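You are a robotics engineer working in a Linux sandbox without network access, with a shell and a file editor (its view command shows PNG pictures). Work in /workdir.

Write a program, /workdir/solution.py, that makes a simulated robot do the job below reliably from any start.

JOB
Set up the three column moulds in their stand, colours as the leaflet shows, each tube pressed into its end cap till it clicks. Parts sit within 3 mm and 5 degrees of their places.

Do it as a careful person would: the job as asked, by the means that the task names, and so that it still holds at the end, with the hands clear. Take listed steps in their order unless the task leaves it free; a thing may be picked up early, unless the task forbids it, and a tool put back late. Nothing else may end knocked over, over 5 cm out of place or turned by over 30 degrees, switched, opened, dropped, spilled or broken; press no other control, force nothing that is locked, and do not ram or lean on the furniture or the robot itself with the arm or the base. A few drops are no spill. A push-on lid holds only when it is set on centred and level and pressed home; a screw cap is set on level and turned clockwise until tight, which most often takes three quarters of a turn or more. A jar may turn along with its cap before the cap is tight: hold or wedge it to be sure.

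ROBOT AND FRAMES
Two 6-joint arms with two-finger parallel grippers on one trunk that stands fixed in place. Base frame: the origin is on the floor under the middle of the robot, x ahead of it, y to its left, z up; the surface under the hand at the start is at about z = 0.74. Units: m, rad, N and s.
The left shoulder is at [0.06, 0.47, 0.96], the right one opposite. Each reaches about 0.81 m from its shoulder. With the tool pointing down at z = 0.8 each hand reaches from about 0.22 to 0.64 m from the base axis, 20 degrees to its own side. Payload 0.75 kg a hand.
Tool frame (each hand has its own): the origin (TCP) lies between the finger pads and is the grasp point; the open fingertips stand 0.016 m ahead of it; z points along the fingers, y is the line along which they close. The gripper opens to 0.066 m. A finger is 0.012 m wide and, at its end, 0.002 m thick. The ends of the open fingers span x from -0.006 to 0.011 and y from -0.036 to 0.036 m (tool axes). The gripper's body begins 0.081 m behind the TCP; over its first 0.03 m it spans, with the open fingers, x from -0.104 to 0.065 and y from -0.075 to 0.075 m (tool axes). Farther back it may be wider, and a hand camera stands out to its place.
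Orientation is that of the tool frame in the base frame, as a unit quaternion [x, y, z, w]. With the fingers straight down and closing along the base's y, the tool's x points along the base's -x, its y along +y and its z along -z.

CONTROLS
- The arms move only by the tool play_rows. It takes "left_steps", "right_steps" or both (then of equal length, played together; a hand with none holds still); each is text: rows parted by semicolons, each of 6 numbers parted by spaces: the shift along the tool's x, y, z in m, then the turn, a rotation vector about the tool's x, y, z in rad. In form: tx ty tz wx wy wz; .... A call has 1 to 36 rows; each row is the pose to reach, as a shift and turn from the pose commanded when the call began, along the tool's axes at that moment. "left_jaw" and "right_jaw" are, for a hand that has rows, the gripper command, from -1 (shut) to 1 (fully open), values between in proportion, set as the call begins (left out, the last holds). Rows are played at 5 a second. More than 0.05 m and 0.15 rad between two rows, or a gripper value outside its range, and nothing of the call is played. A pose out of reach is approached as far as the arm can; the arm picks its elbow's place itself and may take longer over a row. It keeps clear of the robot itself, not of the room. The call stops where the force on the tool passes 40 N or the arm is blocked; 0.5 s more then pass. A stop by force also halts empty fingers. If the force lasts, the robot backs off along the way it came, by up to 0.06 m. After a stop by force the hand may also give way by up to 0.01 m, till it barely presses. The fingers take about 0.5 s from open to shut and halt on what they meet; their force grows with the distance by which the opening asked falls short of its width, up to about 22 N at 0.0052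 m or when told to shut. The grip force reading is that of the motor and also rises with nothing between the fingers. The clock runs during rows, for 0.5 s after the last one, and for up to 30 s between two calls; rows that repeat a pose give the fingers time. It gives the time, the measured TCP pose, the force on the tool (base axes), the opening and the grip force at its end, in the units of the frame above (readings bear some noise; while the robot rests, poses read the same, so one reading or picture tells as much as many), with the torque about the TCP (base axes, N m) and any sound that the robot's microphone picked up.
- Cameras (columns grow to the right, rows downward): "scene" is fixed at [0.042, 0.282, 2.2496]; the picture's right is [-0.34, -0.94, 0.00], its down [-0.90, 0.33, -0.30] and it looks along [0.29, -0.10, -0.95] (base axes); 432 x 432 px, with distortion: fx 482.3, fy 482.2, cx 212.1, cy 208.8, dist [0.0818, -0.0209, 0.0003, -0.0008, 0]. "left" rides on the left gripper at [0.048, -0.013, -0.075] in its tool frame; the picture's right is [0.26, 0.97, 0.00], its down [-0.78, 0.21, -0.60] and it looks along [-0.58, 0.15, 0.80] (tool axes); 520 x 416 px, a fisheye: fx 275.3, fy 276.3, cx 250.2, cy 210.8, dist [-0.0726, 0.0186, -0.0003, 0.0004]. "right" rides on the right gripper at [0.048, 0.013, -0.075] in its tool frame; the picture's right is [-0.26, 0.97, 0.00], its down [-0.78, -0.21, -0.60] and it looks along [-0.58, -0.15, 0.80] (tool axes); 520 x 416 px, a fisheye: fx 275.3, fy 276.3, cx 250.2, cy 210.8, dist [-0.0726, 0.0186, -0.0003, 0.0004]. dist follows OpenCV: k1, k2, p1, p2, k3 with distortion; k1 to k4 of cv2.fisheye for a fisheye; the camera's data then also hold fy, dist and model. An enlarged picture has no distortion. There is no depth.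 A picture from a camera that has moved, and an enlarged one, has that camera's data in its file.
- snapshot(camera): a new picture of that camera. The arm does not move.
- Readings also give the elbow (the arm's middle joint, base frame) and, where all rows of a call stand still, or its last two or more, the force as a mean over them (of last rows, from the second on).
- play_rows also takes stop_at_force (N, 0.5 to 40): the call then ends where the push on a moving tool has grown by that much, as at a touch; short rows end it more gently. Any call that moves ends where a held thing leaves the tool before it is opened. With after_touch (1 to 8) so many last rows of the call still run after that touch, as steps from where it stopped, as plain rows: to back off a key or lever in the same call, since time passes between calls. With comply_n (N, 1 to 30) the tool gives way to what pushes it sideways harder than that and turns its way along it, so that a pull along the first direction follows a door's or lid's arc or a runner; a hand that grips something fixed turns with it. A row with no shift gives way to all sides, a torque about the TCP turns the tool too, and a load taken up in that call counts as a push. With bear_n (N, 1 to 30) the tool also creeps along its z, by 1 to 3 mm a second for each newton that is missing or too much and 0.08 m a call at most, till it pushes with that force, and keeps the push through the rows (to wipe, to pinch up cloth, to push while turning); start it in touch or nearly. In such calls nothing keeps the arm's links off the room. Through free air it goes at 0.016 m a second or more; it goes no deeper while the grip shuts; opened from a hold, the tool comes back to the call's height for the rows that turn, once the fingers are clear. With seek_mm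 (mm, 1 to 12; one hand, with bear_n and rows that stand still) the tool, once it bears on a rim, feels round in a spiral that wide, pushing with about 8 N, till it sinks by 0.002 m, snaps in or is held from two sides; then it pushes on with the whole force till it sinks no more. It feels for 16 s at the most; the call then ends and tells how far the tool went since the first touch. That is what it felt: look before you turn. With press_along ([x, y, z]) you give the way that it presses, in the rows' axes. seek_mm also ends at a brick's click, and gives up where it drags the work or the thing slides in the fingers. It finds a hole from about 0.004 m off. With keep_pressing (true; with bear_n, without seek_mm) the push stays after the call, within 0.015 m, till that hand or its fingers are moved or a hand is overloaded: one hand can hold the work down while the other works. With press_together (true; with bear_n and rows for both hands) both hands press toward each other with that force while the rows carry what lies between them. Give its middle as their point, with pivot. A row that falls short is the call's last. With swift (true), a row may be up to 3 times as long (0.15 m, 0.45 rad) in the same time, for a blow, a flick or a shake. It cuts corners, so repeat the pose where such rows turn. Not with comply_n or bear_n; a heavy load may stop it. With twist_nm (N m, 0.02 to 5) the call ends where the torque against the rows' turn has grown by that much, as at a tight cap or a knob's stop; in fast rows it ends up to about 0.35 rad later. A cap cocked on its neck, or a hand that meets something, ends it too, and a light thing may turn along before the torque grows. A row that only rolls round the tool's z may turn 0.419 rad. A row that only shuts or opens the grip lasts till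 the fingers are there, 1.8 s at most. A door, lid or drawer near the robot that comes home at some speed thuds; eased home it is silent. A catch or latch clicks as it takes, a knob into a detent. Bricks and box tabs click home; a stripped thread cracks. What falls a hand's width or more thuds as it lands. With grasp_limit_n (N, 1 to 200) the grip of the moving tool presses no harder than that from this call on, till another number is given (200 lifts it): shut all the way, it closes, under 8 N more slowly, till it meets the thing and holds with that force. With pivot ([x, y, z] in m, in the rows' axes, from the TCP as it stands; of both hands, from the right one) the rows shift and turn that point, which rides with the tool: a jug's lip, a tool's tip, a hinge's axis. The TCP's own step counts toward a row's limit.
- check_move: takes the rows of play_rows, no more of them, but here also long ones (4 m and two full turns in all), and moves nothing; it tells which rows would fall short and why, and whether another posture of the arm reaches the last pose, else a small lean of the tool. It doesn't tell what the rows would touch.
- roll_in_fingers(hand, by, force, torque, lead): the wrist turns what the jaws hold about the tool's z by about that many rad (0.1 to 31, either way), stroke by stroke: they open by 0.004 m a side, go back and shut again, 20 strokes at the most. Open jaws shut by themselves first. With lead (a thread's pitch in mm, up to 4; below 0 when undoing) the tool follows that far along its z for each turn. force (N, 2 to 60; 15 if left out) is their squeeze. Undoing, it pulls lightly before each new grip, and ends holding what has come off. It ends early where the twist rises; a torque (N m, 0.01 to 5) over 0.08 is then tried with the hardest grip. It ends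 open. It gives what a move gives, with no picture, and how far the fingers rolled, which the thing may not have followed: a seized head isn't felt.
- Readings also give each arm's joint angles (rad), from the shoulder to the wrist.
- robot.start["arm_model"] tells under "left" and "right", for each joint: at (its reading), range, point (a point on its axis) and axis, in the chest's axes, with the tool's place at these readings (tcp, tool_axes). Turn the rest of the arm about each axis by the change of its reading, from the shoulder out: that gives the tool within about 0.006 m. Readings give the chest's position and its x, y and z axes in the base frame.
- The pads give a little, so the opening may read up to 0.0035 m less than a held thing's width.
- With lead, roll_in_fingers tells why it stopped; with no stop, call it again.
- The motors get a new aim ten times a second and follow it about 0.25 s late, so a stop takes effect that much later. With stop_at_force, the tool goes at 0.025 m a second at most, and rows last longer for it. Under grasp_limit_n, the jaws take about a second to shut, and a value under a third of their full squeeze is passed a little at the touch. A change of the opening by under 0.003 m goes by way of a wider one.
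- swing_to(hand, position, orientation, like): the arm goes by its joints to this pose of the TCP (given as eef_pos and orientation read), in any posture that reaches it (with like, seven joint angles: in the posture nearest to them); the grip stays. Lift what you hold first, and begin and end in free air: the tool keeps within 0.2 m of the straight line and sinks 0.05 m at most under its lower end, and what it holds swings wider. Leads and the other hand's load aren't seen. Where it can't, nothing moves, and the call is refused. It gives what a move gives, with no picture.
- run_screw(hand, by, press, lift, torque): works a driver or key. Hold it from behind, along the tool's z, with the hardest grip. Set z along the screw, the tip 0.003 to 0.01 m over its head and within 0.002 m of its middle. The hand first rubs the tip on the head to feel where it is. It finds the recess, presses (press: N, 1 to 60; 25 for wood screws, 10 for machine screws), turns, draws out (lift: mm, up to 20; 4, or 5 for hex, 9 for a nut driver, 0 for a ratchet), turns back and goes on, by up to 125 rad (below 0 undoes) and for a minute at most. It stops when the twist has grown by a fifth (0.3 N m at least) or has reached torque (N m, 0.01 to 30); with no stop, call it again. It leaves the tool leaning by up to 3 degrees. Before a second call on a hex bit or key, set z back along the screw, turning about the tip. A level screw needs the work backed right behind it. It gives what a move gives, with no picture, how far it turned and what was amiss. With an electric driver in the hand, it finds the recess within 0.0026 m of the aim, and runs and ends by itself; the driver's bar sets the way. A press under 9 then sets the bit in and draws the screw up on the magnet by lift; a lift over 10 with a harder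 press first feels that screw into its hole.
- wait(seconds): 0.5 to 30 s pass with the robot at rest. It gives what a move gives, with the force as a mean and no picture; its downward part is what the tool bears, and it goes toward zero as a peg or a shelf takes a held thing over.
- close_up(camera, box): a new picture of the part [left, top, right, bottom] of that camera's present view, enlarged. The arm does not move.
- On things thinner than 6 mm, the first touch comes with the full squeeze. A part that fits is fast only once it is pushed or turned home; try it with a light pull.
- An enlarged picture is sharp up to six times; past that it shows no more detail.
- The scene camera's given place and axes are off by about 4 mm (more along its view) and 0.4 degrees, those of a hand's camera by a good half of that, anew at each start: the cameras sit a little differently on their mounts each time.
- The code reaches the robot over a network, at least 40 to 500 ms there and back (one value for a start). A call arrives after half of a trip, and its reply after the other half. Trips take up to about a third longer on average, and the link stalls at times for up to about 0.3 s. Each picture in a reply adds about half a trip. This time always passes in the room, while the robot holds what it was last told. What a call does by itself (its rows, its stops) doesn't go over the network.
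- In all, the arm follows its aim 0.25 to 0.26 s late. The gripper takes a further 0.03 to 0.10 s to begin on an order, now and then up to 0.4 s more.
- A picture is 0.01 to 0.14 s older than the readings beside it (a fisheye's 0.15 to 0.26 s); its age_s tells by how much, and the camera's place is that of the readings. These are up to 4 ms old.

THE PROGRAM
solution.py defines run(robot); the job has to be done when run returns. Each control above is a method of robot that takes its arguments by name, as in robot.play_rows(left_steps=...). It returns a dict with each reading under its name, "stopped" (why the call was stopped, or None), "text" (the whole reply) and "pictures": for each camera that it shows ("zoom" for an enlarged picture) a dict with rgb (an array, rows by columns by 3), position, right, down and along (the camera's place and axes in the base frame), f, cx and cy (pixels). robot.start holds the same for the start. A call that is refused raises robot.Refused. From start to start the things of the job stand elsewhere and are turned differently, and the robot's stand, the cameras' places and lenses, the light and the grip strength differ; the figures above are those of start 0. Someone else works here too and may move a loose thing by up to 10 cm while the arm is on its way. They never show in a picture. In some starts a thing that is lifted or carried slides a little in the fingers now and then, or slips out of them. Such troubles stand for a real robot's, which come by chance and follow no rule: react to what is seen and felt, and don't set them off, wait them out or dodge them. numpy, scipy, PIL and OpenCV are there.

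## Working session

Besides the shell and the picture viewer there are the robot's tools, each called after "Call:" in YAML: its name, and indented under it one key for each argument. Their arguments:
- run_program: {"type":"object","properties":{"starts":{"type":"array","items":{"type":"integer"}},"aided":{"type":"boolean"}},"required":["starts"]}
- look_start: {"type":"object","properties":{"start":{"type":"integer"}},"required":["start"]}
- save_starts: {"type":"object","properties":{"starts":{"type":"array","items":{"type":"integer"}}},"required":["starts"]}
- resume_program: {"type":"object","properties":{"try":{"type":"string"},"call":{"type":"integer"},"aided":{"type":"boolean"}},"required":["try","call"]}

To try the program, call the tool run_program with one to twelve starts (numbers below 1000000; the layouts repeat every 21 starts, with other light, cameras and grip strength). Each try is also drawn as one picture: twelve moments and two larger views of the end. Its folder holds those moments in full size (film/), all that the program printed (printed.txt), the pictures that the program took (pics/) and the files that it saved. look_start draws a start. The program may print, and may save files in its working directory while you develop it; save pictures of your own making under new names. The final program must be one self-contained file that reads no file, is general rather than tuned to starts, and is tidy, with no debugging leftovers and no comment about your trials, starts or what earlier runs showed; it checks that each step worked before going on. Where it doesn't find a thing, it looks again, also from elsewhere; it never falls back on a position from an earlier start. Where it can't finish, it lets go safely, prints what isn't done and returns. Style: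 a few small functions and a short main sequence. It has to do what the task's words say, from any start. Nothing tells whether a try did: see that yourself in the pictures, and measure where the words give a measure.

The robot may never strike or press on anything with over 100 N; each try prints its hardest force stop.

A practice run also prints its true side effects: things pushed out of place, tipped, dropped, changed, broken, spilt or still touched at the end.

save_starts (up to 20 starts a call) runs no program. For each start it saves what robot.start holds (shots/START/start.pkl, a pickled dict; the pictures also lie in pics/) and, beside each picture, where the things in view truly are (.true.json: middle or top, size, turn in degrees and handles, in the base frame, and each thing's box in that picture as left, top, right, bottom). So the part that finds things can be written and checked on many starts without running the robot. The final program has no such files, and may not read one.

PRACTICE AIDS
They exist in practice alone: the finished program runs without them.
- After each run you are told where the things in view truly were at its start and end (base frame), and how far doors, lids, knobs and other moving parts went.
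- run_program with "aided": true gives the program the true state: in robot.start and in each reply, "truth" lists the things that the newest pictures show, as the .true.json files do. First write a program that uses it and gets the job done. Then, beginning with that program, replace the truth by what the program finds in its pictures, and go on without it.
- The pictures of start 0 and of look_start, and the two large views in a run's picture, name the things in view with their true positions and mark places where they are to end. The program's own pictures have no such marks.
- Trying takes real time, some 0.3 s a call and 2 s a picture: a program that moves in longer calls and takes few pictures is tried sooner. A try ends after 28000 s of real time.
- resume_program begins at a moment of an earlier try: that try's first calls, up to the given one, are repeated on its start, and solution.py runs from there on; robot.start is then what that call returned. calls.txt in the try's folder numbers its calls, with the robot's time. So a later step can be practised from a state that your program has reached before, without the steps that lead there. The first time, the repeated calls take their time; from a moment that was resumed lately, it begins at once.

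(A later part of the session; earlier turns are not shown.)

View /workdir/pics/m0.png

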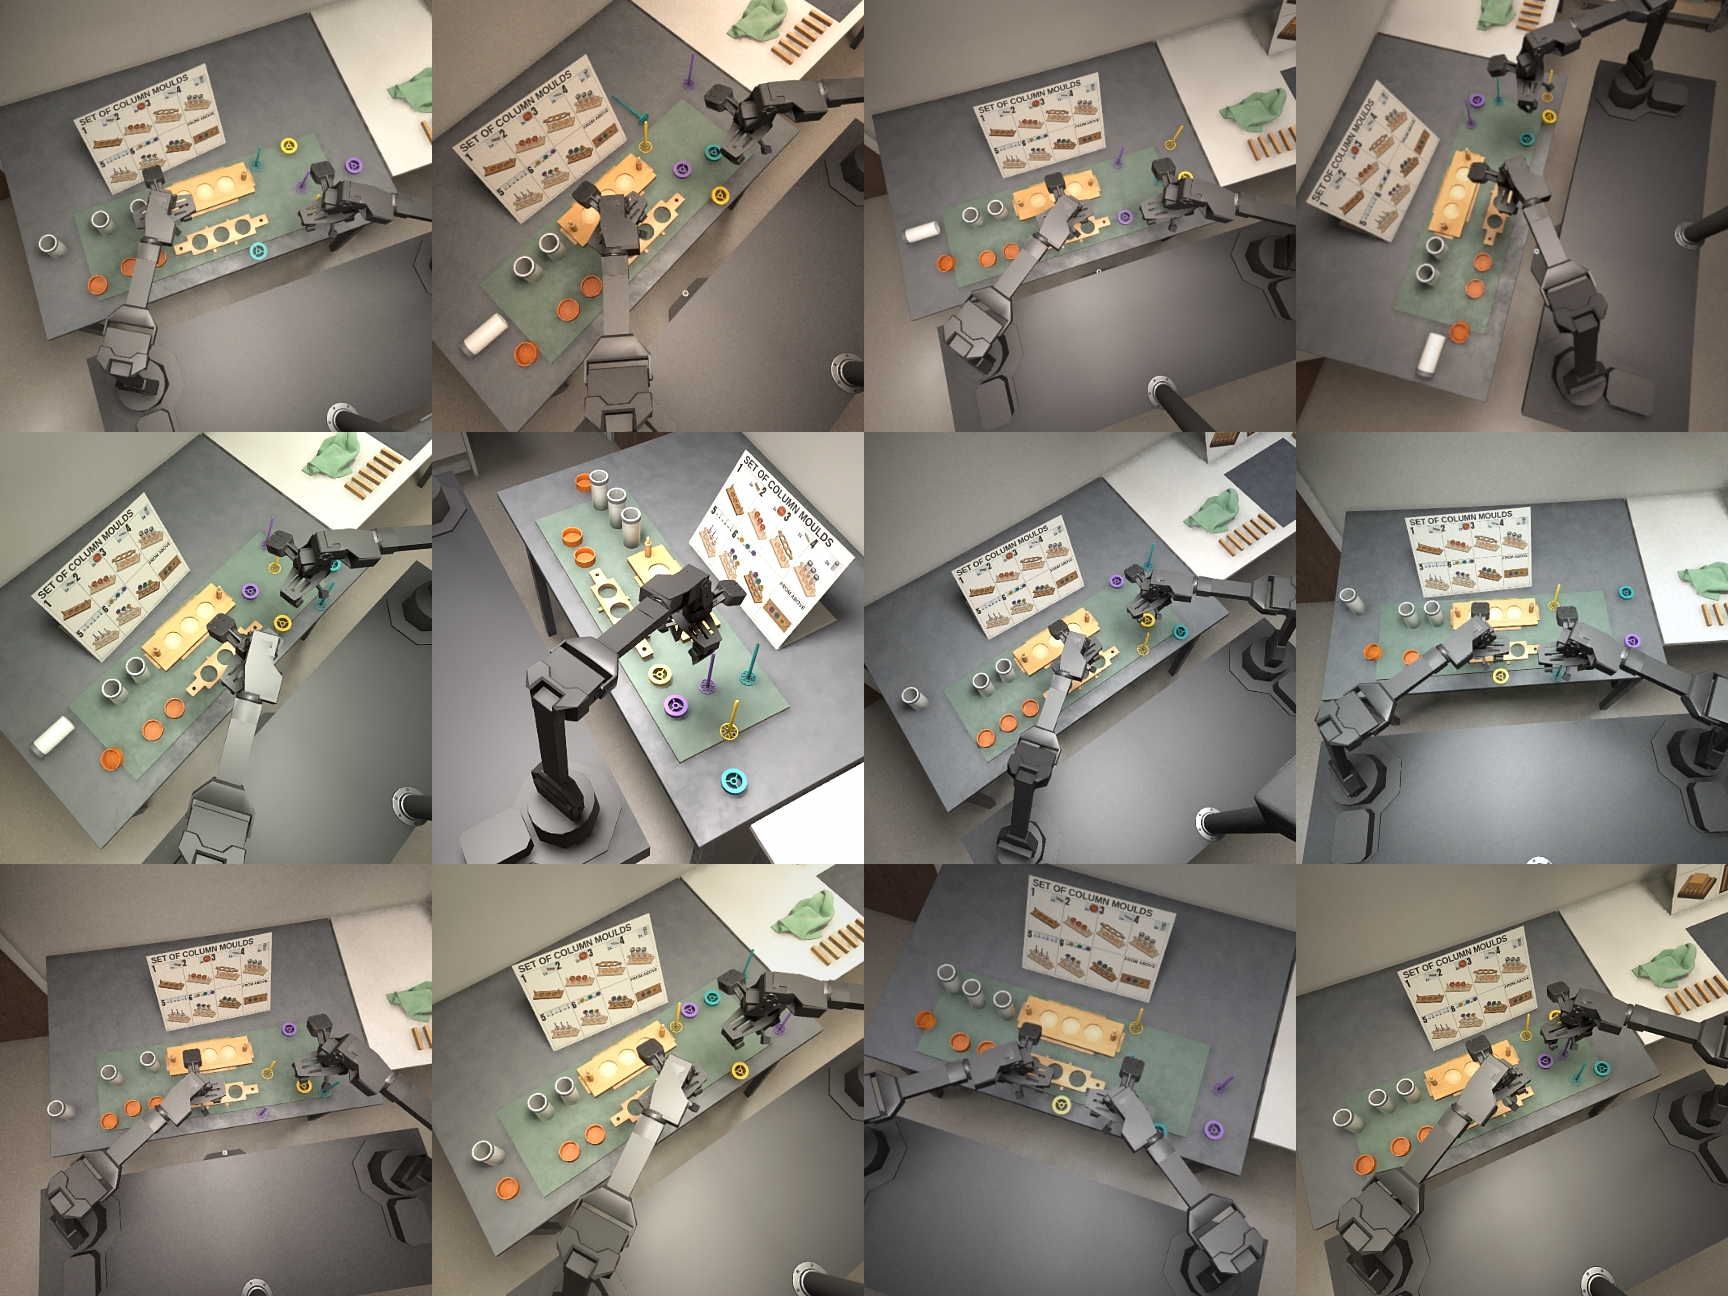

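View /workdir/pics/m1.png

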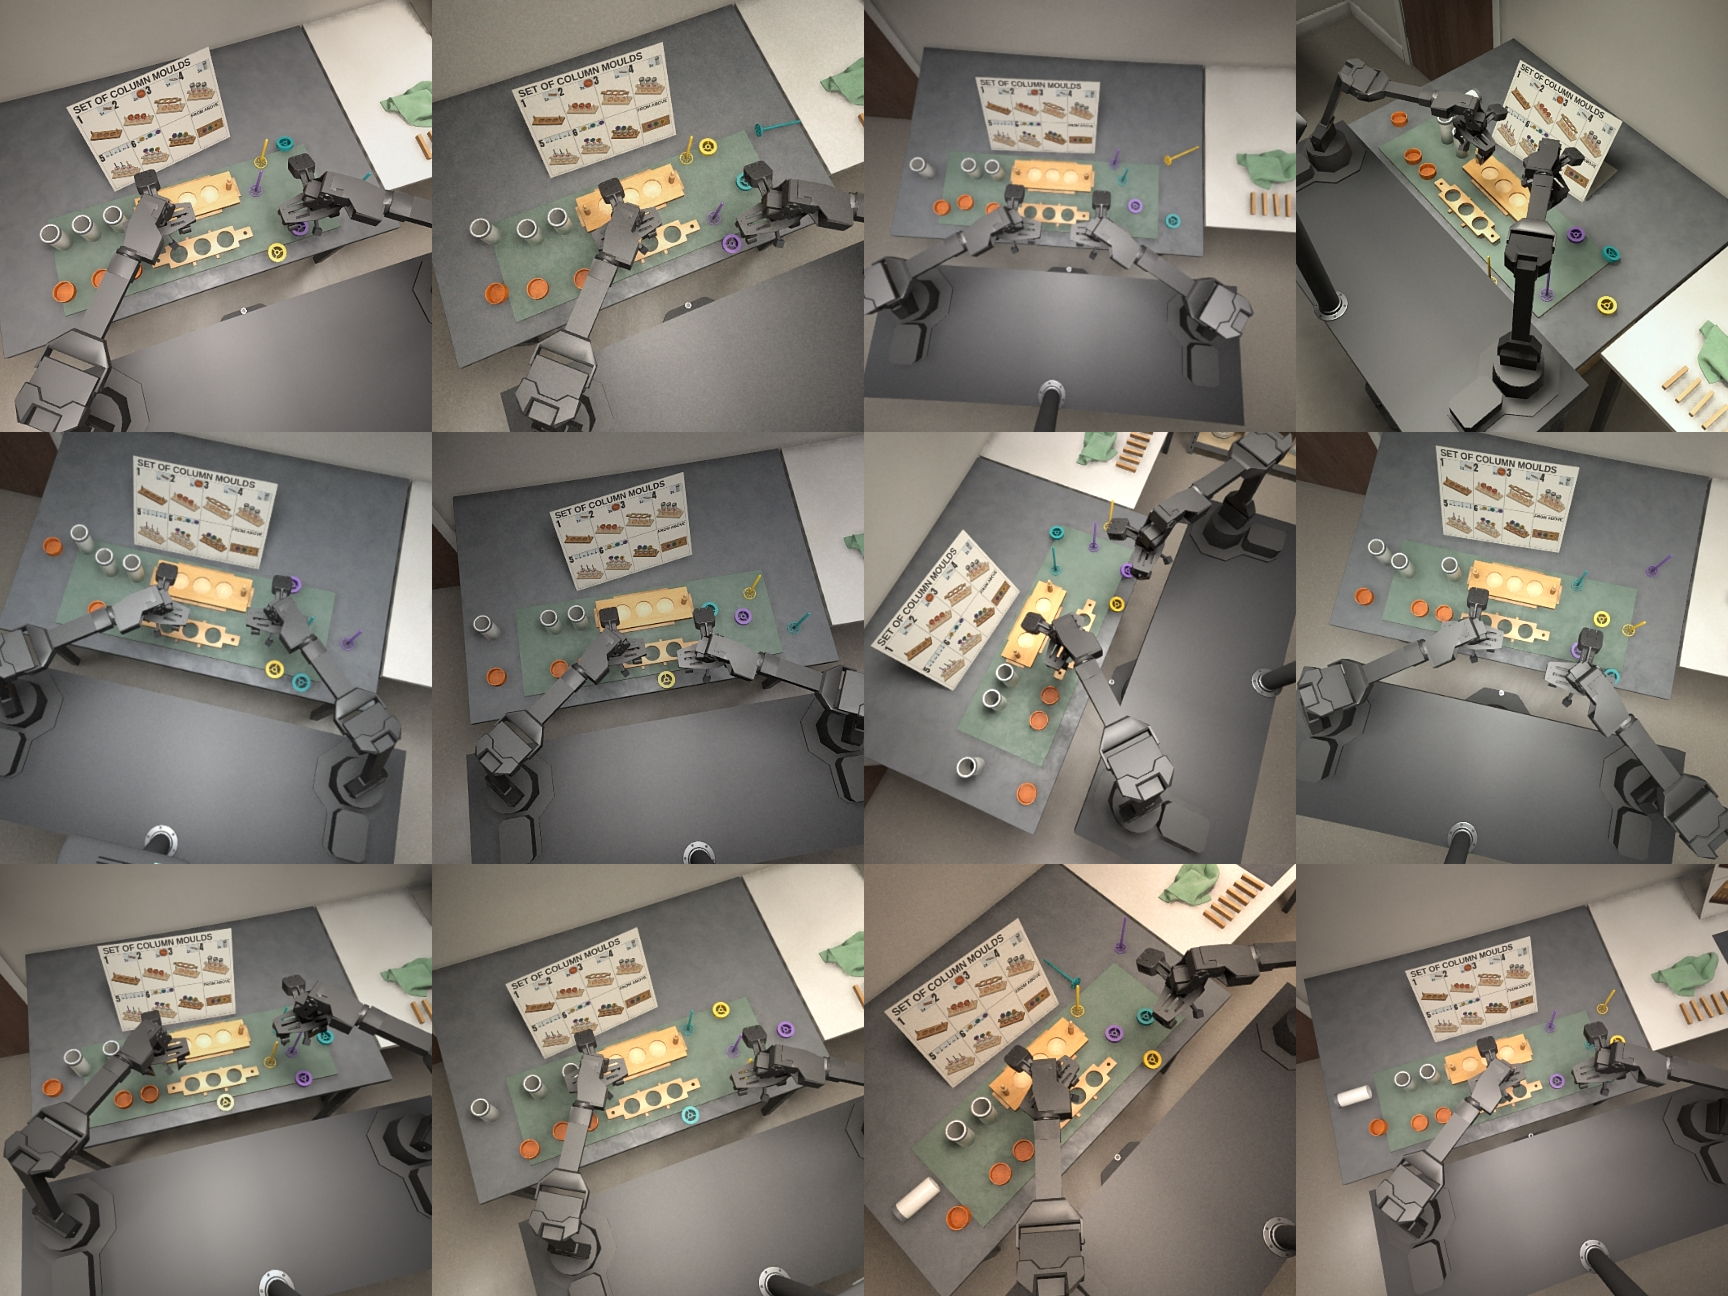

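```bash
cd /workdir; cat > summ.py <<'E'
import json,pickle,sys
for s in range(21):
    things={}
    for ss in (s,s+21):
      if ss>39: continue
      for c in ['scene','left','right']:
        for t in json.load(open(f'shots/{ss}/pics/000_{c}.true.json'))['things']:
            things[(t['name'],tuple(t.get('centre',t.get('top',[]))))]=t
    p=pickle.load(open(f'shots/{s}/start.pkl','rb'))['pictures']['scene']
    o=f"== {s} cam{p['position'].round(2).tolist()} f{p['f']:.0f} "
    last=None
    for k in sorted(things):
        t=things[k]
        if t['name'] in('column mould board',): continue
        n=t['name'].split()[-1]
        if n!=last: o+=f' | {n}:'
        last=n
        c=t['centre']
        o+=f" ({c[0]*1000:.0f},{c[1]*1000:.0f},{c[2]*1000:.0f}"+(f" t{t['tilt']}" if t['tilt'] else '')+(f" y{t['yaw']:.0f}" if t['tilt']>40 or n in('yoke','stand','leaflet') and t['yaw']!=-90 else '')+")"
    print(o)
E
python3 summ.py
cat > solution.py <<'E'
import numpy as np, pickle, cv2, time
def proj(p,X):
    d=np.array(X)-p['position']
    x,y,z=d@p['right'],d@p['down'],d@p['along']
    x/=z;y/=z;r2=x*x+y*y;k=p['dist']
    s=1+k[0]*r2+k[1]*r2*r2
    return p['cx']+p['f']*x*s,p['cy']+p['f']*y*s
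def run(robot):
    out={}
    p=robot.start['pictures']['scene']
    truth=robot.start['truth']
    print(type(truth), str(truth)[:300])
    def rows(d,n): return ';'.join(' '.join('%.5f'%v for v in list(np.array(d)*(i+1)/n)+[0,0,0]) for i in range(n))
    dl=np.array([0.28,0.5,1.08])-robot.start['left_eef_pos']; dr=np.array([0.28,-0.5,1.08])-robot.start['right_eef_pos']
    r=robot.play_rows(left_steps=rows(dl*[-1,1,-1],12),right_steps=rows(dr*[-1,1,-1],12))
    print(r['text']); print(r.keys(), r['pictures'].keys())
    r=robot.snapshot(camera='scene')
    print(r['text'][:300]); print(r.keys())
    truth=r['truth']
    if isinstance(truth,dict): truth=truth['things']
    seen=set()
    for t in truth:
        if t['name'] in seen or 'board' in t['name']: continue
        seen.add(t['name'])
        u,v=proj(p,t['centre'])
        h={'leaflet':100,'column stand':70,'yoke':70}.get(t['name'],36)
        t0=time.time()
        r=robot.close_up(camera='scene',box=[max(0,int(u-h)),max(0,int(v-h)),min(432,int(u+h)),min(432,int(v+h))])
        z=r['pictures']['zoom']
        print(t['name'],time.time()-t0,r['text'][:200],{k:(v if k!='rgb' else v.shape) for k,v in z.items()})
E
```

```text
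== 0 cam[0.04, 0.28, 2.25] f482  | stand: (552,120,793) | cap: (378,530,761) (397,335,761) (397,421,761) | leaflet: (772,211,873 y-83) | tube: (530,619,795) (542,335,804) (545,454,804) | rod: (380,-179,824) (462,-184,824) (586,-74,824) | guide: (310,29,754 t11) (472,-376,750) (608,-200,759) | yoke: (397,120,765)
== 1 cam[0.17, 0.32, 1.9] f406  | stand: (552,70,793) | cap: (396,519,757 t11) (397,285,761) (397,371,761) | leaflet: (767,84,873 y-94) | tube: (509,562,766 t89 y175) (542,285,804) (542,371,804) | rod: (594,-138,824) (657,-415,815) (736,-204,752 t97 y92) | guide: (316,-170,755 t16) (421,-265,759) (453,-154,759) | yoke: (397,70,765)
== 2 cam[0.12, 0.17, 1.94] f326  | stand: (502,120,793) | cap: (347,335,761) (347,421,761) (378,562,758 t12) | leaflet: (730,86,873) | tube: (492,335,804) (492,421,804) (512,620,766 t89 y1) | rod: (442,-269,824) (555,-146,824) (569,-371,815) | guide: (310,-280,759) (341,-95,759) (416,-368,750) | yoke: (347,120,765)
== 3 cam[0.27, 0.4, 1.87] f338  | stand: (552,20,793) | cap: (397,235,761) (397,321,761) (406,455,759 t15) | tube: (469,534,766 t89 y-158) (469,535,766 t89 y-158) (542,235,804) (542,321,804) | rod: (336,-461,815) (337,-461,815) (515,-391,824) (591,-265,824) | guide: (310,-364,754 t12) (367,-247,759) (592,-361,759) | yoke: (397,20,765)
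== 4 cam[0.17, 0.32, 1.92] f394  | stand: (552,20,793) | cap: (397,235,761) (397,321,761) (422,450,760 t18) (422,451,760 t18) | tube: (542,235,804) (542,321,804) (586,523,766 t89 y6) (586,524,766 t89 y6) | rod: (303,-334,815) (497,-327,824) (577,-378,824) | guide: (345,-187,759) (368,-469,750) (494,-201,759) | yoke: (397,20,765)
== 5 cam[0.02, -0.86, 1.98] f589  | stand: (552,-30,793) | cap: (397,185,761) (397,271,761) (528,468,752) | tube: (531,361,804) (542,185,804) (542,271,804) | rod: (468,-444,824) (487,-320,824) (586,-346,824) | guide: (389,-336,759) (397,-245,759) (412,-549,750) | yoke: (397,-30,765)
== 6 cam[-0.02, 0.34, 2.22] f440  | stand: (552,20,793) | cap: (397,235,761) (397,321,761) (397,407,761) | tube: (542,235,804) (542,321,804) (635,527,795) | rod: (345,-215,824) (491,-393,824) (615,-459,815) | guide: (321,-366,756 t19) (424,-296,759) (622,-307,759) | yoke: (397,20,765)
== 7 cam[-0.01, 0.07, 1.93] f352  | stand: (602,70,793) | cap: (447,285,761) (447,371,761) (481,506,759 t15) | tube: (592,285,804) (592,371,804) (666,575,795) | rod: (352,-133,815) (393,-343,824) (626,-156,824) | guide: (359,64,751 t1) (458,-419,750) (661,-438,750) | yoke: (447,70,765)
== 8 cam[0.15, 0.06, 1.9] f318  | stand: (552,20,793) | cap: (364,405,761) (397,235,761) (397,321,761) | tube: (420,549,795) (514,370,804) (542,235,804) | rod: (305,-130,815) (350,-373,824) (450,-184,824) | guide: (381,-302,759) (477,-420,756 t16) (607,-299,759) | yoke: (397,20,765)
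== 9 cam[0.1, 0.26, 1.89] f386  | stand: (552,20,793) | cap: (397,235,761) (397,321,761) (409,512,752) | tube: (510,503,795) (542,235,804) (542,321,804) | rod: (359,-457,815) (557,-177,824) (587,-487,815) | guide: (316,-245,755 t16) (571,-337,759) (577,-246,759) | yoke: (397,20,765)
== 10 cam[0.07, -0.12, 2.21] f501  | stand: (602,70,793) | cap: (447,285,761) (447,371,761) (481,498,761 t20) | tube: (585,273,804) (592,371,804) (613,458,804) | rod: (526,-137,824) (556,-411,815) (663,-122,824) | guide: (360,19,754 t10) (372,-271,757 t20) (427,-423,750) | yoke: (447,70,765)
== 11 cam[0.06, 0.14, 1.84] f333  | stand: (502,70,793) | cap: (339,483,761) (347,285,761) (347,371,761) | leaflet: (733,-38,873 y-88) | tube: (473,478,804) (492,285,804) (492,371,804) | rod: (326,-246,824) (428,-248,824) (550,-158,824) | guide: (323,-340,759) (426,-174,759) (568,-289,759) | yoke: (347,70,765)
== 12 cam[0.15, 0.17, 1.86] f375  | stand: (552,120,793) | cap: (396,529,761) (397,335,761) (397,421,761) | leaflet: (792,139,873 y-80) | tube: (542,335,804) (542,421,804) (542,507,804) | rod: (425,-383,815) (425,-382,815) (523,-97,824) (610,-146,824) | guide: (316,-86,755 t15) (366,-177,759) (644,-242,756 t18) | yoke: (397,120,765)
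== 13 cam[0.16, 0.24, 1.96] f418  | stand: (552,120,793) | cap: (371,330,761) (395,459,761) (427,568,757 t11) | tube: (542,335,804) (542,421,804) (590,535,804) | rod: (400,-89,824) (603,-412,752 t97 y175) (610,-92,824) | guide: (310,-104,754 t12) (467,-224,759) (615,-166,759) | yoke: (397,120,765)
== 14 cam[0.16, -0.05, 2.01] f329  | stand: (552,70,793) | cap: (394,482,761) (397,285,761) (420,396,761) | tube: (533,558,795) (542,285,804) (542,371,804) | rod: (555,-209,824) (623,-173,824) (684,-447,752 t97 y180) | guide: (336,-159,759) (404,-408,750) (451,-261,759) | yoke: (397,70,765)
== 15 cam[-0.31, -0.88, 2.28] f589  | stand: (452,70,793) | cap: (297,285,761) (297,371,761) (364,561,752) | leaflet: (686,84,873 y-83) | tube: (442,285,804) (442,371,804) (599,471,766 t89 y-85) | rod: (198,-176,815) (294,-237,824) (298,-317,824) | guide: (406,-454,750) (502,-224,759) (535,-340,757 t21) (536,-340,757 t21) | yoke: (297,70,765)
== 16 cam[-0.0, -0.08, 2.25] f492  | stand: (552,70,793) | cap: (397,285,761) (397,371,761) (576,574,752) | leaflet: (750,115,873 y-89) | tube: (542,285,804) (542,371,804) (600,466,804) | rod: (474,-419,815) (480,-277,824) (539,-197,824) | guide: (317,-297,756 t16) (335,-210,759) (620,-212,759) | yoke: (397,70,765)
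== 17 cam[0.03, 0.11, 2.23] f465  | stand: (552,20,793) | cap: (397,235,761) (397,321,761) (409,523,752) | tube: (542,235,804) (542,321,804) (561,525,795) | rod: (307,-314,815) (409,-461,815) (551,-343,824) | guide: (306,-11,751 t1) (470,-299,759) (511,-195,759) | yoke: (397,20,765)
== 18 cam[0.24, 0.44, 1.87] f339  | stand: (552,70,793) | cap: (342,576,752) (397,285,761) (397,371,761) | leaflet: (778,172,873 y-96) | tube: (519,567,795) (542,285,804) (542,371,804) | rod: (458,-419,815) (478,-305,824) (573,-157,824) | guide: (312,-109,755 t14) (323,-252,757 t21) (324,-252,757 t21) (630,-301,759) | yoke: (397,70,765)
== 19 cam[0.25, -0.04, 1.97] f352  | stand: (602,20,793) | cap: (447,235,761) (447,321,761) (447,520,752) | tube: (569,395,804) (592,235,804) (601,482,795) | rod: (530,-399,824) (651,-197,824) (759,-445,815) | guide: (360,-367,754 t11) (423,-245,759) (545,-299,759) | yoke: (447,20,765)
== 20 cam[-0.03, 0.13, 1.85] f349  | stand: (552,20,793) | cap: (397,235,761) (397,321,761) (494,543,752) | leaflet: (753,83,873 y-92) | tube: (537,440,804) (542,235,804) (542,321,804) | rod: (424,-188,824) (445,-274,824) (540,-256,824) | guide: (315,-1,755 t15) (336,-277,759) (470,-402,759) | yoke: (397,20,765)
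```

Call:
run_program:
  starts: [5]
  aided: true

```text
start 5: the program ran to its end; ended at 4 s after 7 calls; force stops 0; side effects: none; picture: runs/004_start5/film.png
truly, at the start (base frame, m): yoke middle [0.397, -0.03, 0.765], turned -90.0 degrees; end cap middle [0.397, 0.185, 0.761], turned -90.0 degrees; pull-through rod middle [0.487, -0.32, 0.824], turned 179.0 degrees; rod guide middle [0.389, -0.336, 0.759], turned -40.0 degrees; end cap middle [0.397, 0.271, 0.761], turned -90.0 degrees; pull-through rod middle [0.586, -0.346, 0.824], turned -77.0 degrees; rod guide middle [0.412, -0.549, 0.75], turned 152.0 degrees; end cap middle [0.528, 0.468, 0.752], turned -23.0 degrees; pull-through rod middle [0.468, -0.444, 0.824], turned 79.0 degrees; rod guide middle [0.397, -0.245, 0.759], turned -90.0 degrees; mould tube middle [0.542, 0.185, 0.804], turned 90.0 degrees; mould tube middle [0.542, 0.271, 0.804], turned 90.0 degrees; mould tube middle [0.531, 0.361, 0.804], turned 0.0 degrees; column mould board middle [0.482, -0.03, 0.749], turned -90.0 degrees; column stand middle [0.552, -0.03, 0.793], turned -90.0 degrees
truly, at the end (base frame, m): yoke middle [0.397, -0.03, 0.765], turned -90.0 degrees; end cap middle [0.397, 0.185, 0.761], turned -90.0 degrees; pull-through rod middle [0.487, -0.32, 0.824], turned 179.0 degrees; rod guide middle [0.389, -0.336, 0.759], turned -40.0 degrees; end cap middle [0.397, 0.271, 0.761], turned -90.0 degrees; pull-through rod middle [0.586, -0.346, 0.824], turned -77.0 degrees; rod guide middle [0.412, -0.549, 0.75], turned 152.0 degrees; end cap middle [0.528, 0.468, 0.752], turned -23.0 degrees; pull-through rod middle [0.468, -0.444, 0.824], turned 79.0 degrees; rod guide middle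 [0.397, -0.245, 0.759], turned -90.0 degrees; mould tube middle [0.542, 0.185, 0.804], turned 90.0 degrees; mould tube middle [0.542, 0.271, 0.804], turned 90.0 degrees; mould tube middle [0.531, 0.361, 0.804], turned 0.0 degrees
1, 1.258]
left joints allow a turn about the tool's z of: [2.793, -3.142]
right joints allow a turn about the tool's z of: [3.142, -2.793]
chest position: [0.0001, 0.0, 0.9601]
chest axes: [[1.0, 0.0, 0.0], [0.0, 1.0, 0.0], [0.0, 0.0, 1.0]]
dict_keys(['stopped', 'text', 'clock', 'left_eef_pos', 'left_orientation', 'left_wrist_force', 'left_moment', 'left_gripper_width', 'left_gripper_force', 'left_joint angles', 'left_elbow', 'right_eef_pos', 'right_orientation', 'right_wrist_force', 'right_moment', 'right_gripper_width', 'right_gripper_force', 'right_joint angles', 'right_elbow', "left joints allow a turn about the tool's z of", "right joints allow a turn about the tool's z of", 'chest position', 'chest axes', 'truth', 'pictures']) dict_keys([])
taken
dict_keys(['stopped', 'text', 'taken', 'truth', 'pictures'])
yoke 0.9234960079193115 3.09 times; it has an f, cx and cy of its own {'position': array([ 0.0224, -0.8645,  1.9833]), 'right': array([ 0.8809, -0.4732,  0.    ]), 'down': array([-0.3905, -0.727 , -0.5648]), 'along': array([ 0.2673,  0.4975, -0.8252]), 'f': 1819.6, 'cx': 296.2, 'cy': 295.4, 'age_s': 0.024, 'rgb': (432, 432, 3)}
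end cap 0.8557443618774414 6.02 times; it has an f, cx and cy of its own {'position': array([ 0.0224, -0.8645,  1.9833]), 'right': array([ 0.8809, -0.4732,  0.    ]), 'down': array([-0.3905, -0.727 , -0.5648]), 'along': array([ 0.2673,  0.4975, -0.8252]), 'f': 3543.7, 'cx': 582.3, 'cy': 694.8, 'age_s': 0.037, 'rgb': (432, 432, 3)}
pull-through rod 0.8722567558288574 6.00 times; it has an f, cx and cy of its own {'position': array([ 0.0224, -0.8645,  1.9833]), 'right': array([ 0.8809, -0.4732,  0.    ]), 'down': array([-0.3905, -0.727 , -0.5648]), 'along': array([ 0.2673,  0.4975, -0.8252]), 'f': 3535.6, 'cx': -179.2, 'cy': 16.7, 'age_s': 0.039, 'rgb': (432, 432, 3)}
rod guide 0.8297781944274902 6.00 times; it has an f, cx and cy of its own {'position': array([ 0.0224, -0.8645,  1.9833]), 'right': array([ 0.8809, -0.4732,  0.    ]), 'down': array([-0.3905, -0.727 , -0.5648]), 'along': array([ 0.2673,  0.4975, -0.8252]), 'f': 3535.6, 'cx': 30.4, 'cy': -204.7, 'age_s': 0.028, 'rgb': (432, 432, 3)}
mould tube 0.8326117992401123 6.01 times; it has an f, cx and cy of its own {'position': array([ 0.0224, -0.8645,  1.9833]), 'right': array([ 0.8809, -0.4732,  0.    ]), 'down': array([-0.3905, -0.727 , -0.5648]), 'along': array([ 0.2673,  0.4975, -0.8252]), 'f': 3539.6, 'cx': 300.4, 'cy': 867.6, 'age_s': 0.027, 'rgb': (432, 432, 3)}
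```

```bash
cd /workdir; ls -R runs/004_start5; cat runs/004_start5/calls.txt; head -c 2500 runs/004_start5/printed.txt
cat > mont.py <<'E'
import sys,cv2,numpy as np
def mont(ims,cols,size=None):
    if size: ims=[cv2.resize(i,(size,int(size*i.shape[0]/i.shape[1])),interpolation=cv2.INTER_AREA if size<i.shape[1] else cv2.INTER_CUBIC) for i in ims]
    h=max(i.shape[0] for i in ims);w=max(i.shape[1] for i in ims)
    rows=(len(ims)+cols-1)//cols
    o=np.zeros((rows*h,cols*w,3),np.uint8)
    for k,i in enumerate(ims):
        o[k//cols*h:k//cols*h+i.shape[0],k%cols*w:k%cols*w+i.shape[1]]=i
    return o
if __name__=='__main__':
    out,cols,size=sys.argv[1],int(sys.argv[2]),int(sys.argv[3])
    ims=[]
    for f in sys.argv[4:]:
        i=cv2.imread(f); cv2.putText(i,f.split('/')[-1][:-4],(3,14),0,0.5,(255,0,255),1); ims.append(i)
    cv2.imwrite(out,mont(ims,cols,size))
E
python3 mont.py pics/a.png 3 0 runs/004_start5/pics/*zoom*.png
cat > solution.py <<'E'
import numpy as np, pickle, cv2, time
def proj(p,X):
    d=np.array(X)-p['position']
    x,y,z=d@p['right'],d@p['down'],d@p['along']
    x/=z;y/=z;r2=x*x+y*y;k=p['dist']
    s=1+k[0]*r2+k[1]*r2*r2
    return p['cx']+p['f']*x*s,p['cy']+p['f']*y*s
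def run(robot):
    p=robot.start['pictures']['scene']
    def rows(d,n): return ';'.join(' '.join('%.5f'%v for v in list(np.array(d)*(i+1)/n)+[0,0,0]) for i in range(n))
    dl=np.array([0.28,0.5,1.08])-robot.start['left_eef_pos']; dr=np.array([0.28,-0.5,1.08])-robot.start['right_eef_pos']
    r=robot.play_rows(left_steps=rows(dl*[-1,1,-1],12),right_steps=rows(dr*[-1,1,-1],12))
    for box in [[70,50,230,210],[70,90,150,170],[140,60,220,140],[85,125,160,200],[150,100,230,180],[160,140,260,240],[170,185,270,285]]:
        robot.close_up(camera='scene',box=box)
E
```

```text
runs/004_start5:
calls.txt
film
film.png
pics
printed.txt
solution.py

runs/004_start5/film:
00_0s.png
01_0s.png
02_0s.png
03_3s.png
04_3s.png
05_3s.png
06_3s.png
07_3s.png
08_3s.png
09_4s.png
10_4s.png
11_4s.png

runs/004_start5/pics:
000_left.json
000_left.png
000_right.json
000_right.png
000_scene.json
000_scene.png
002_scene.json
002_scene.png
003_zoom.json
003_zoom.png
004_zoom.json
004_zoom.png
005_zoom.json
005_zoom.png
006_zoom.json
006_zoom.png
007_zoom.json
007_zoom.png
1 3.0 s play_rows
2 3.1 s snapshot
3 3.3 s close_up
4 3.5 s close_up
5 3.7 s close_up
6 3.9 s close_up
7 4.1 s close_up
<class 'list'> [{'name': 'yoke', 'centre': [0.397, -0.03, 0.765], 'size': [0.31, 0.068, 0.012], 'yaw': -90.0, 'tilt': 0, 'foot_top_z': [0.759, 0.771]}, {'name': 'end cap', 'centre': [0.397, 0.185, 0.761], 'size': [0.057, 0.057, 0.024], 'yaw': -90.0, 'tilt': 0, 'foot_top_z': [0.749, 0.773]}, {'name': 'pull-through 
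clock: 3.0
left_eef_pos: [0.2849, 0.5037, 1.0791]
left_orientation: [-0.001, 1.0, -0.004, -0.025]
left_wrist_force: [-1.0, 0.0, -2.0]
left_moment: [0.09, -0.07, -0.02]
left_gripper_width: 0.066
left_gripper_force: 0.1
left_joint angles: [-0.15, -0.4, 0.0, 1.908, 0.002, 1.684, -0.148]
left_elbow: [-0.0011, 0.4612, 1.2589]
right_eef_pos: [0.2843, -0.4991, 1.0795]
right_orientation: [-0.002, 1.0, 0.003, -0.007]
right_wrist_force: [2.3, -0.5, 1.6]
right_moment: [0.04, -0.09, -0.02]
right_gripper_width: 0.066
right_gripper_force: 0.1
right_joint angles: [-0.133, -0.428, 0.0, 1.927, 0.005, 1.658, -0.136]
right_elbow: [-0.0093, -0.461, 1.258]
left joints allow a turn about the tool's z of: [2.793, -3.142]
right joints allow a turn about the tool's z of: [3.142, -2.793]
chest position: [0.0001, 0.0, 0.9601]
chest axes: [[1.0, 0.0, 0.0], [0.0, 1.0, 0.0], [0.0, 0.0, 1.0]]
dict_keys(['stopped', 'text', 'clock', 'left_eef_pos', 'left_orientation', 'left_wrist_force', 'left_moment', 'left_gripper_width', 'left_gripper_force', 'left_joint angles', 'left_elbow', 'right_eef_pos', 'right_orientation', 'right_wrist_force', 'right_moment', 'right_gripper_width', 'right_gripper_force', 'right_joint angles', 'right_elbow', "left joints allow a turn about the tool's z of", "right joints allow a turn about the tool's z of", 'chest position', 'chest axes', 'truth', 'pictures']) dict_keys([])
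taken
dict_keys(['stopped', 'text', 'taken', 'truth', 'pictures'])
yoke 0.9234960079193115 3.09 times; it has an f, cx and cy of its own {'position': array([ 0.0224, -0.8645,  1.9833]), 'right': array([ 0.8809, -0.4732,  0.    ]), 'down': array([-0.3905, -0.727 , -0.5648]), 'along': array([ 0.2673,  0.4975, -0.8252]), 'f': 1819.6, 'cx': 296.2, 'cy': 295.4, 'age_s': 0.024, 'rgb': (432, 432, 3)}
end cap 0.8557443618774414 6.02 times; it has an f, cx and cy of its own {'position': array([ 0.0224, -0.8645,  1.9833]), 'right': array([ 0.8809, -0.4732,  0.    ]), 'down': array([-0.3905, -0.727 , -0.5648]), 'along': array([ 0.2673,  0.4975, -0.8252]), 'f': 3543.7, 'cx': 582.3, 'cy': 694.8, 'age_s': 0.037, 'rgb': (432, 432, 3)}
pull-through rod 0.8722567558288574 6.00 times; it has an f, cx
```

View /workdir/pics/a.png

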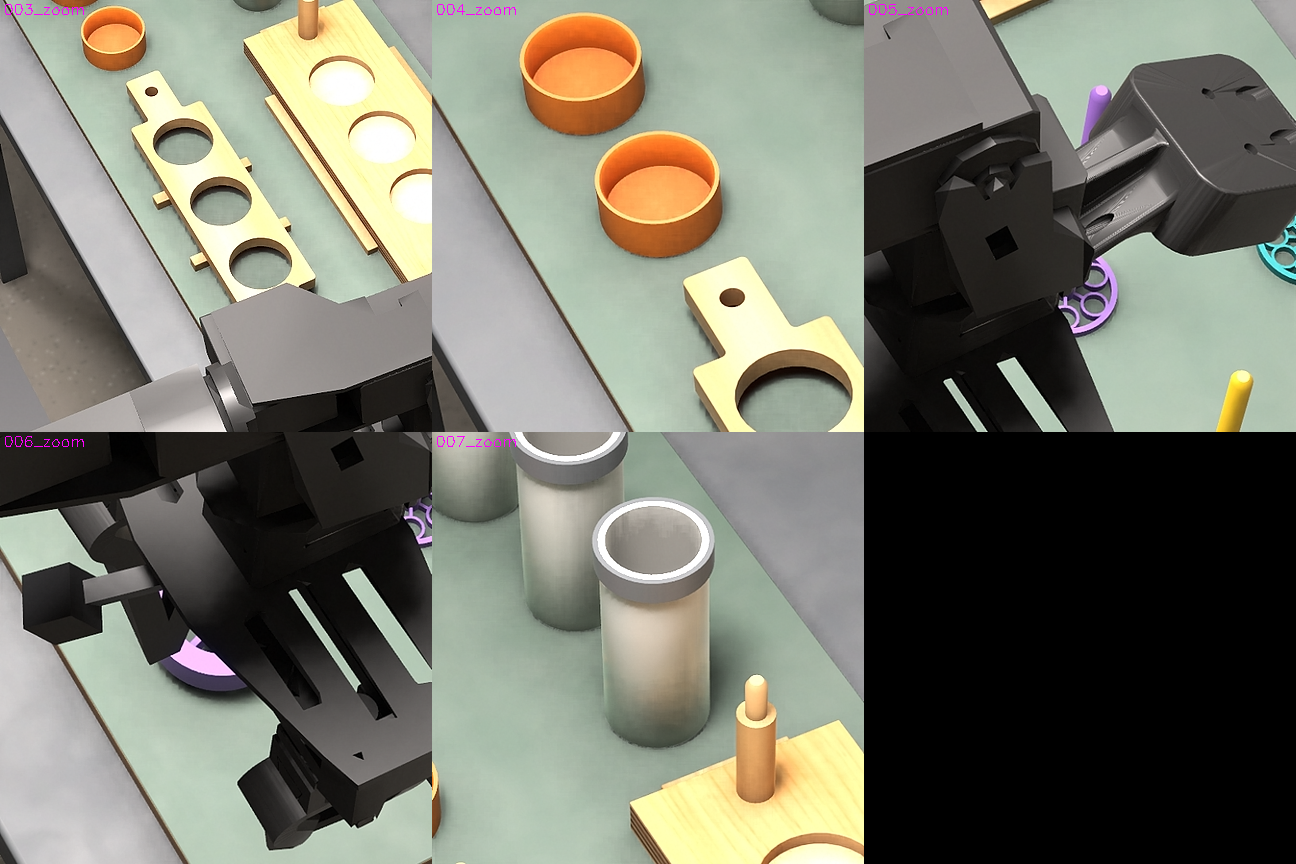

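Call:
run_program:
  starts: [0]
  aided: true

```text
start 0: the program ran to its end; ended at 7 s after 8 calls; force stops 0; side effects: none; picture: runs/005_start0/film.png
truly, at the start (base frame, m): yoke middle [0.397, 0.12, 0.765], turned -90.0 degrees; end cap middle [0.397, 0.335, 0.761], turned -90.0 degrees; pull-through rod middle [0.462, -0.184, 0.824], turned -102.0 degrees; rod guide middle [0.472, -0.376, 0.75], turned 19.0 degrees; end cap middle [0.397, 0.421, 0.761], turned -90.0 degrees; pull-through rod middle [0.586, -0.074, 0.824], turned 91.0 degrees; rod guide middle [0.31, 0.029, 0.754], turned -112.0 degrees; end cap middle [0.378, 0.53, 0.761], turned -121.0 degrees; pull-through rod middle [0.38, -0.179, 0.824], turned -141.0 degrees; rod guide middle [0.608, -0.2, 0.759], turned 102.0 degrees; mould tube middle [0.542, 0.335, 0.804], turned 90.0 degrees; mould tube middle [0.545, 0.454, 0.804], turned 87.0 degrees; mould tube middle [0.53, 0.619, 0.795], turned 7.0 degrees; column mould board middle [0.482, 0.12, 0.749], turned -90.0 degrees; column stand middle [0.552, 0.12, 0.793], turned -90.0 degrees; leaflet middle [0.772, 0.211, 0.873], turned -83.0 degrees
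truly, at the end (base frame, m): yoke middle [0.397, 0.12, 0.765], turned -90.0 degrees; end cap middle [0.397, 0.335, 0.761], turned -90.0 degrees; pull-through rod middle [0.462, -0.184, 0.824], turned -102.0 degrees; rod guide middle [0.472, -0.376, 0.75], turned 19.0 degrees; end cap middle [0.397, 0.421, 0.761], turned -90.0 degrees; pull-through rod middle [0.586, -0.074, 0.824], turned 91.0 degrees; rod guide middle [0.31, 0.029, 0.754], turned -112.0 degrees; end cap middle [0.378, 0.53, 0.761], turned -121.0 degrees; pull-through rod middle [0.38, -0.179, 0.824], turned -141.0 degrees; rod guide middle [0.608, -0.2, 0.759], turned 102.0 degrees; mould tube middle [0.542, 0.335, 0.804], turned 90.0 degrees; mould tube middle [0.545, 0.454, 0.804], turned 87.0 degrees; mould tube middle [0.53, 0.619, 0.795], turned 7.0 degrees; slat middle [0.497, -0.665, 0.748], turned -92.0 degrees
```

```bash
cd /workdir; python3 mont.py pics/a.png 3 600 $(ls runs/005_start0/pics/*zoom*.png | head -6)
```

```text
(no output)
```

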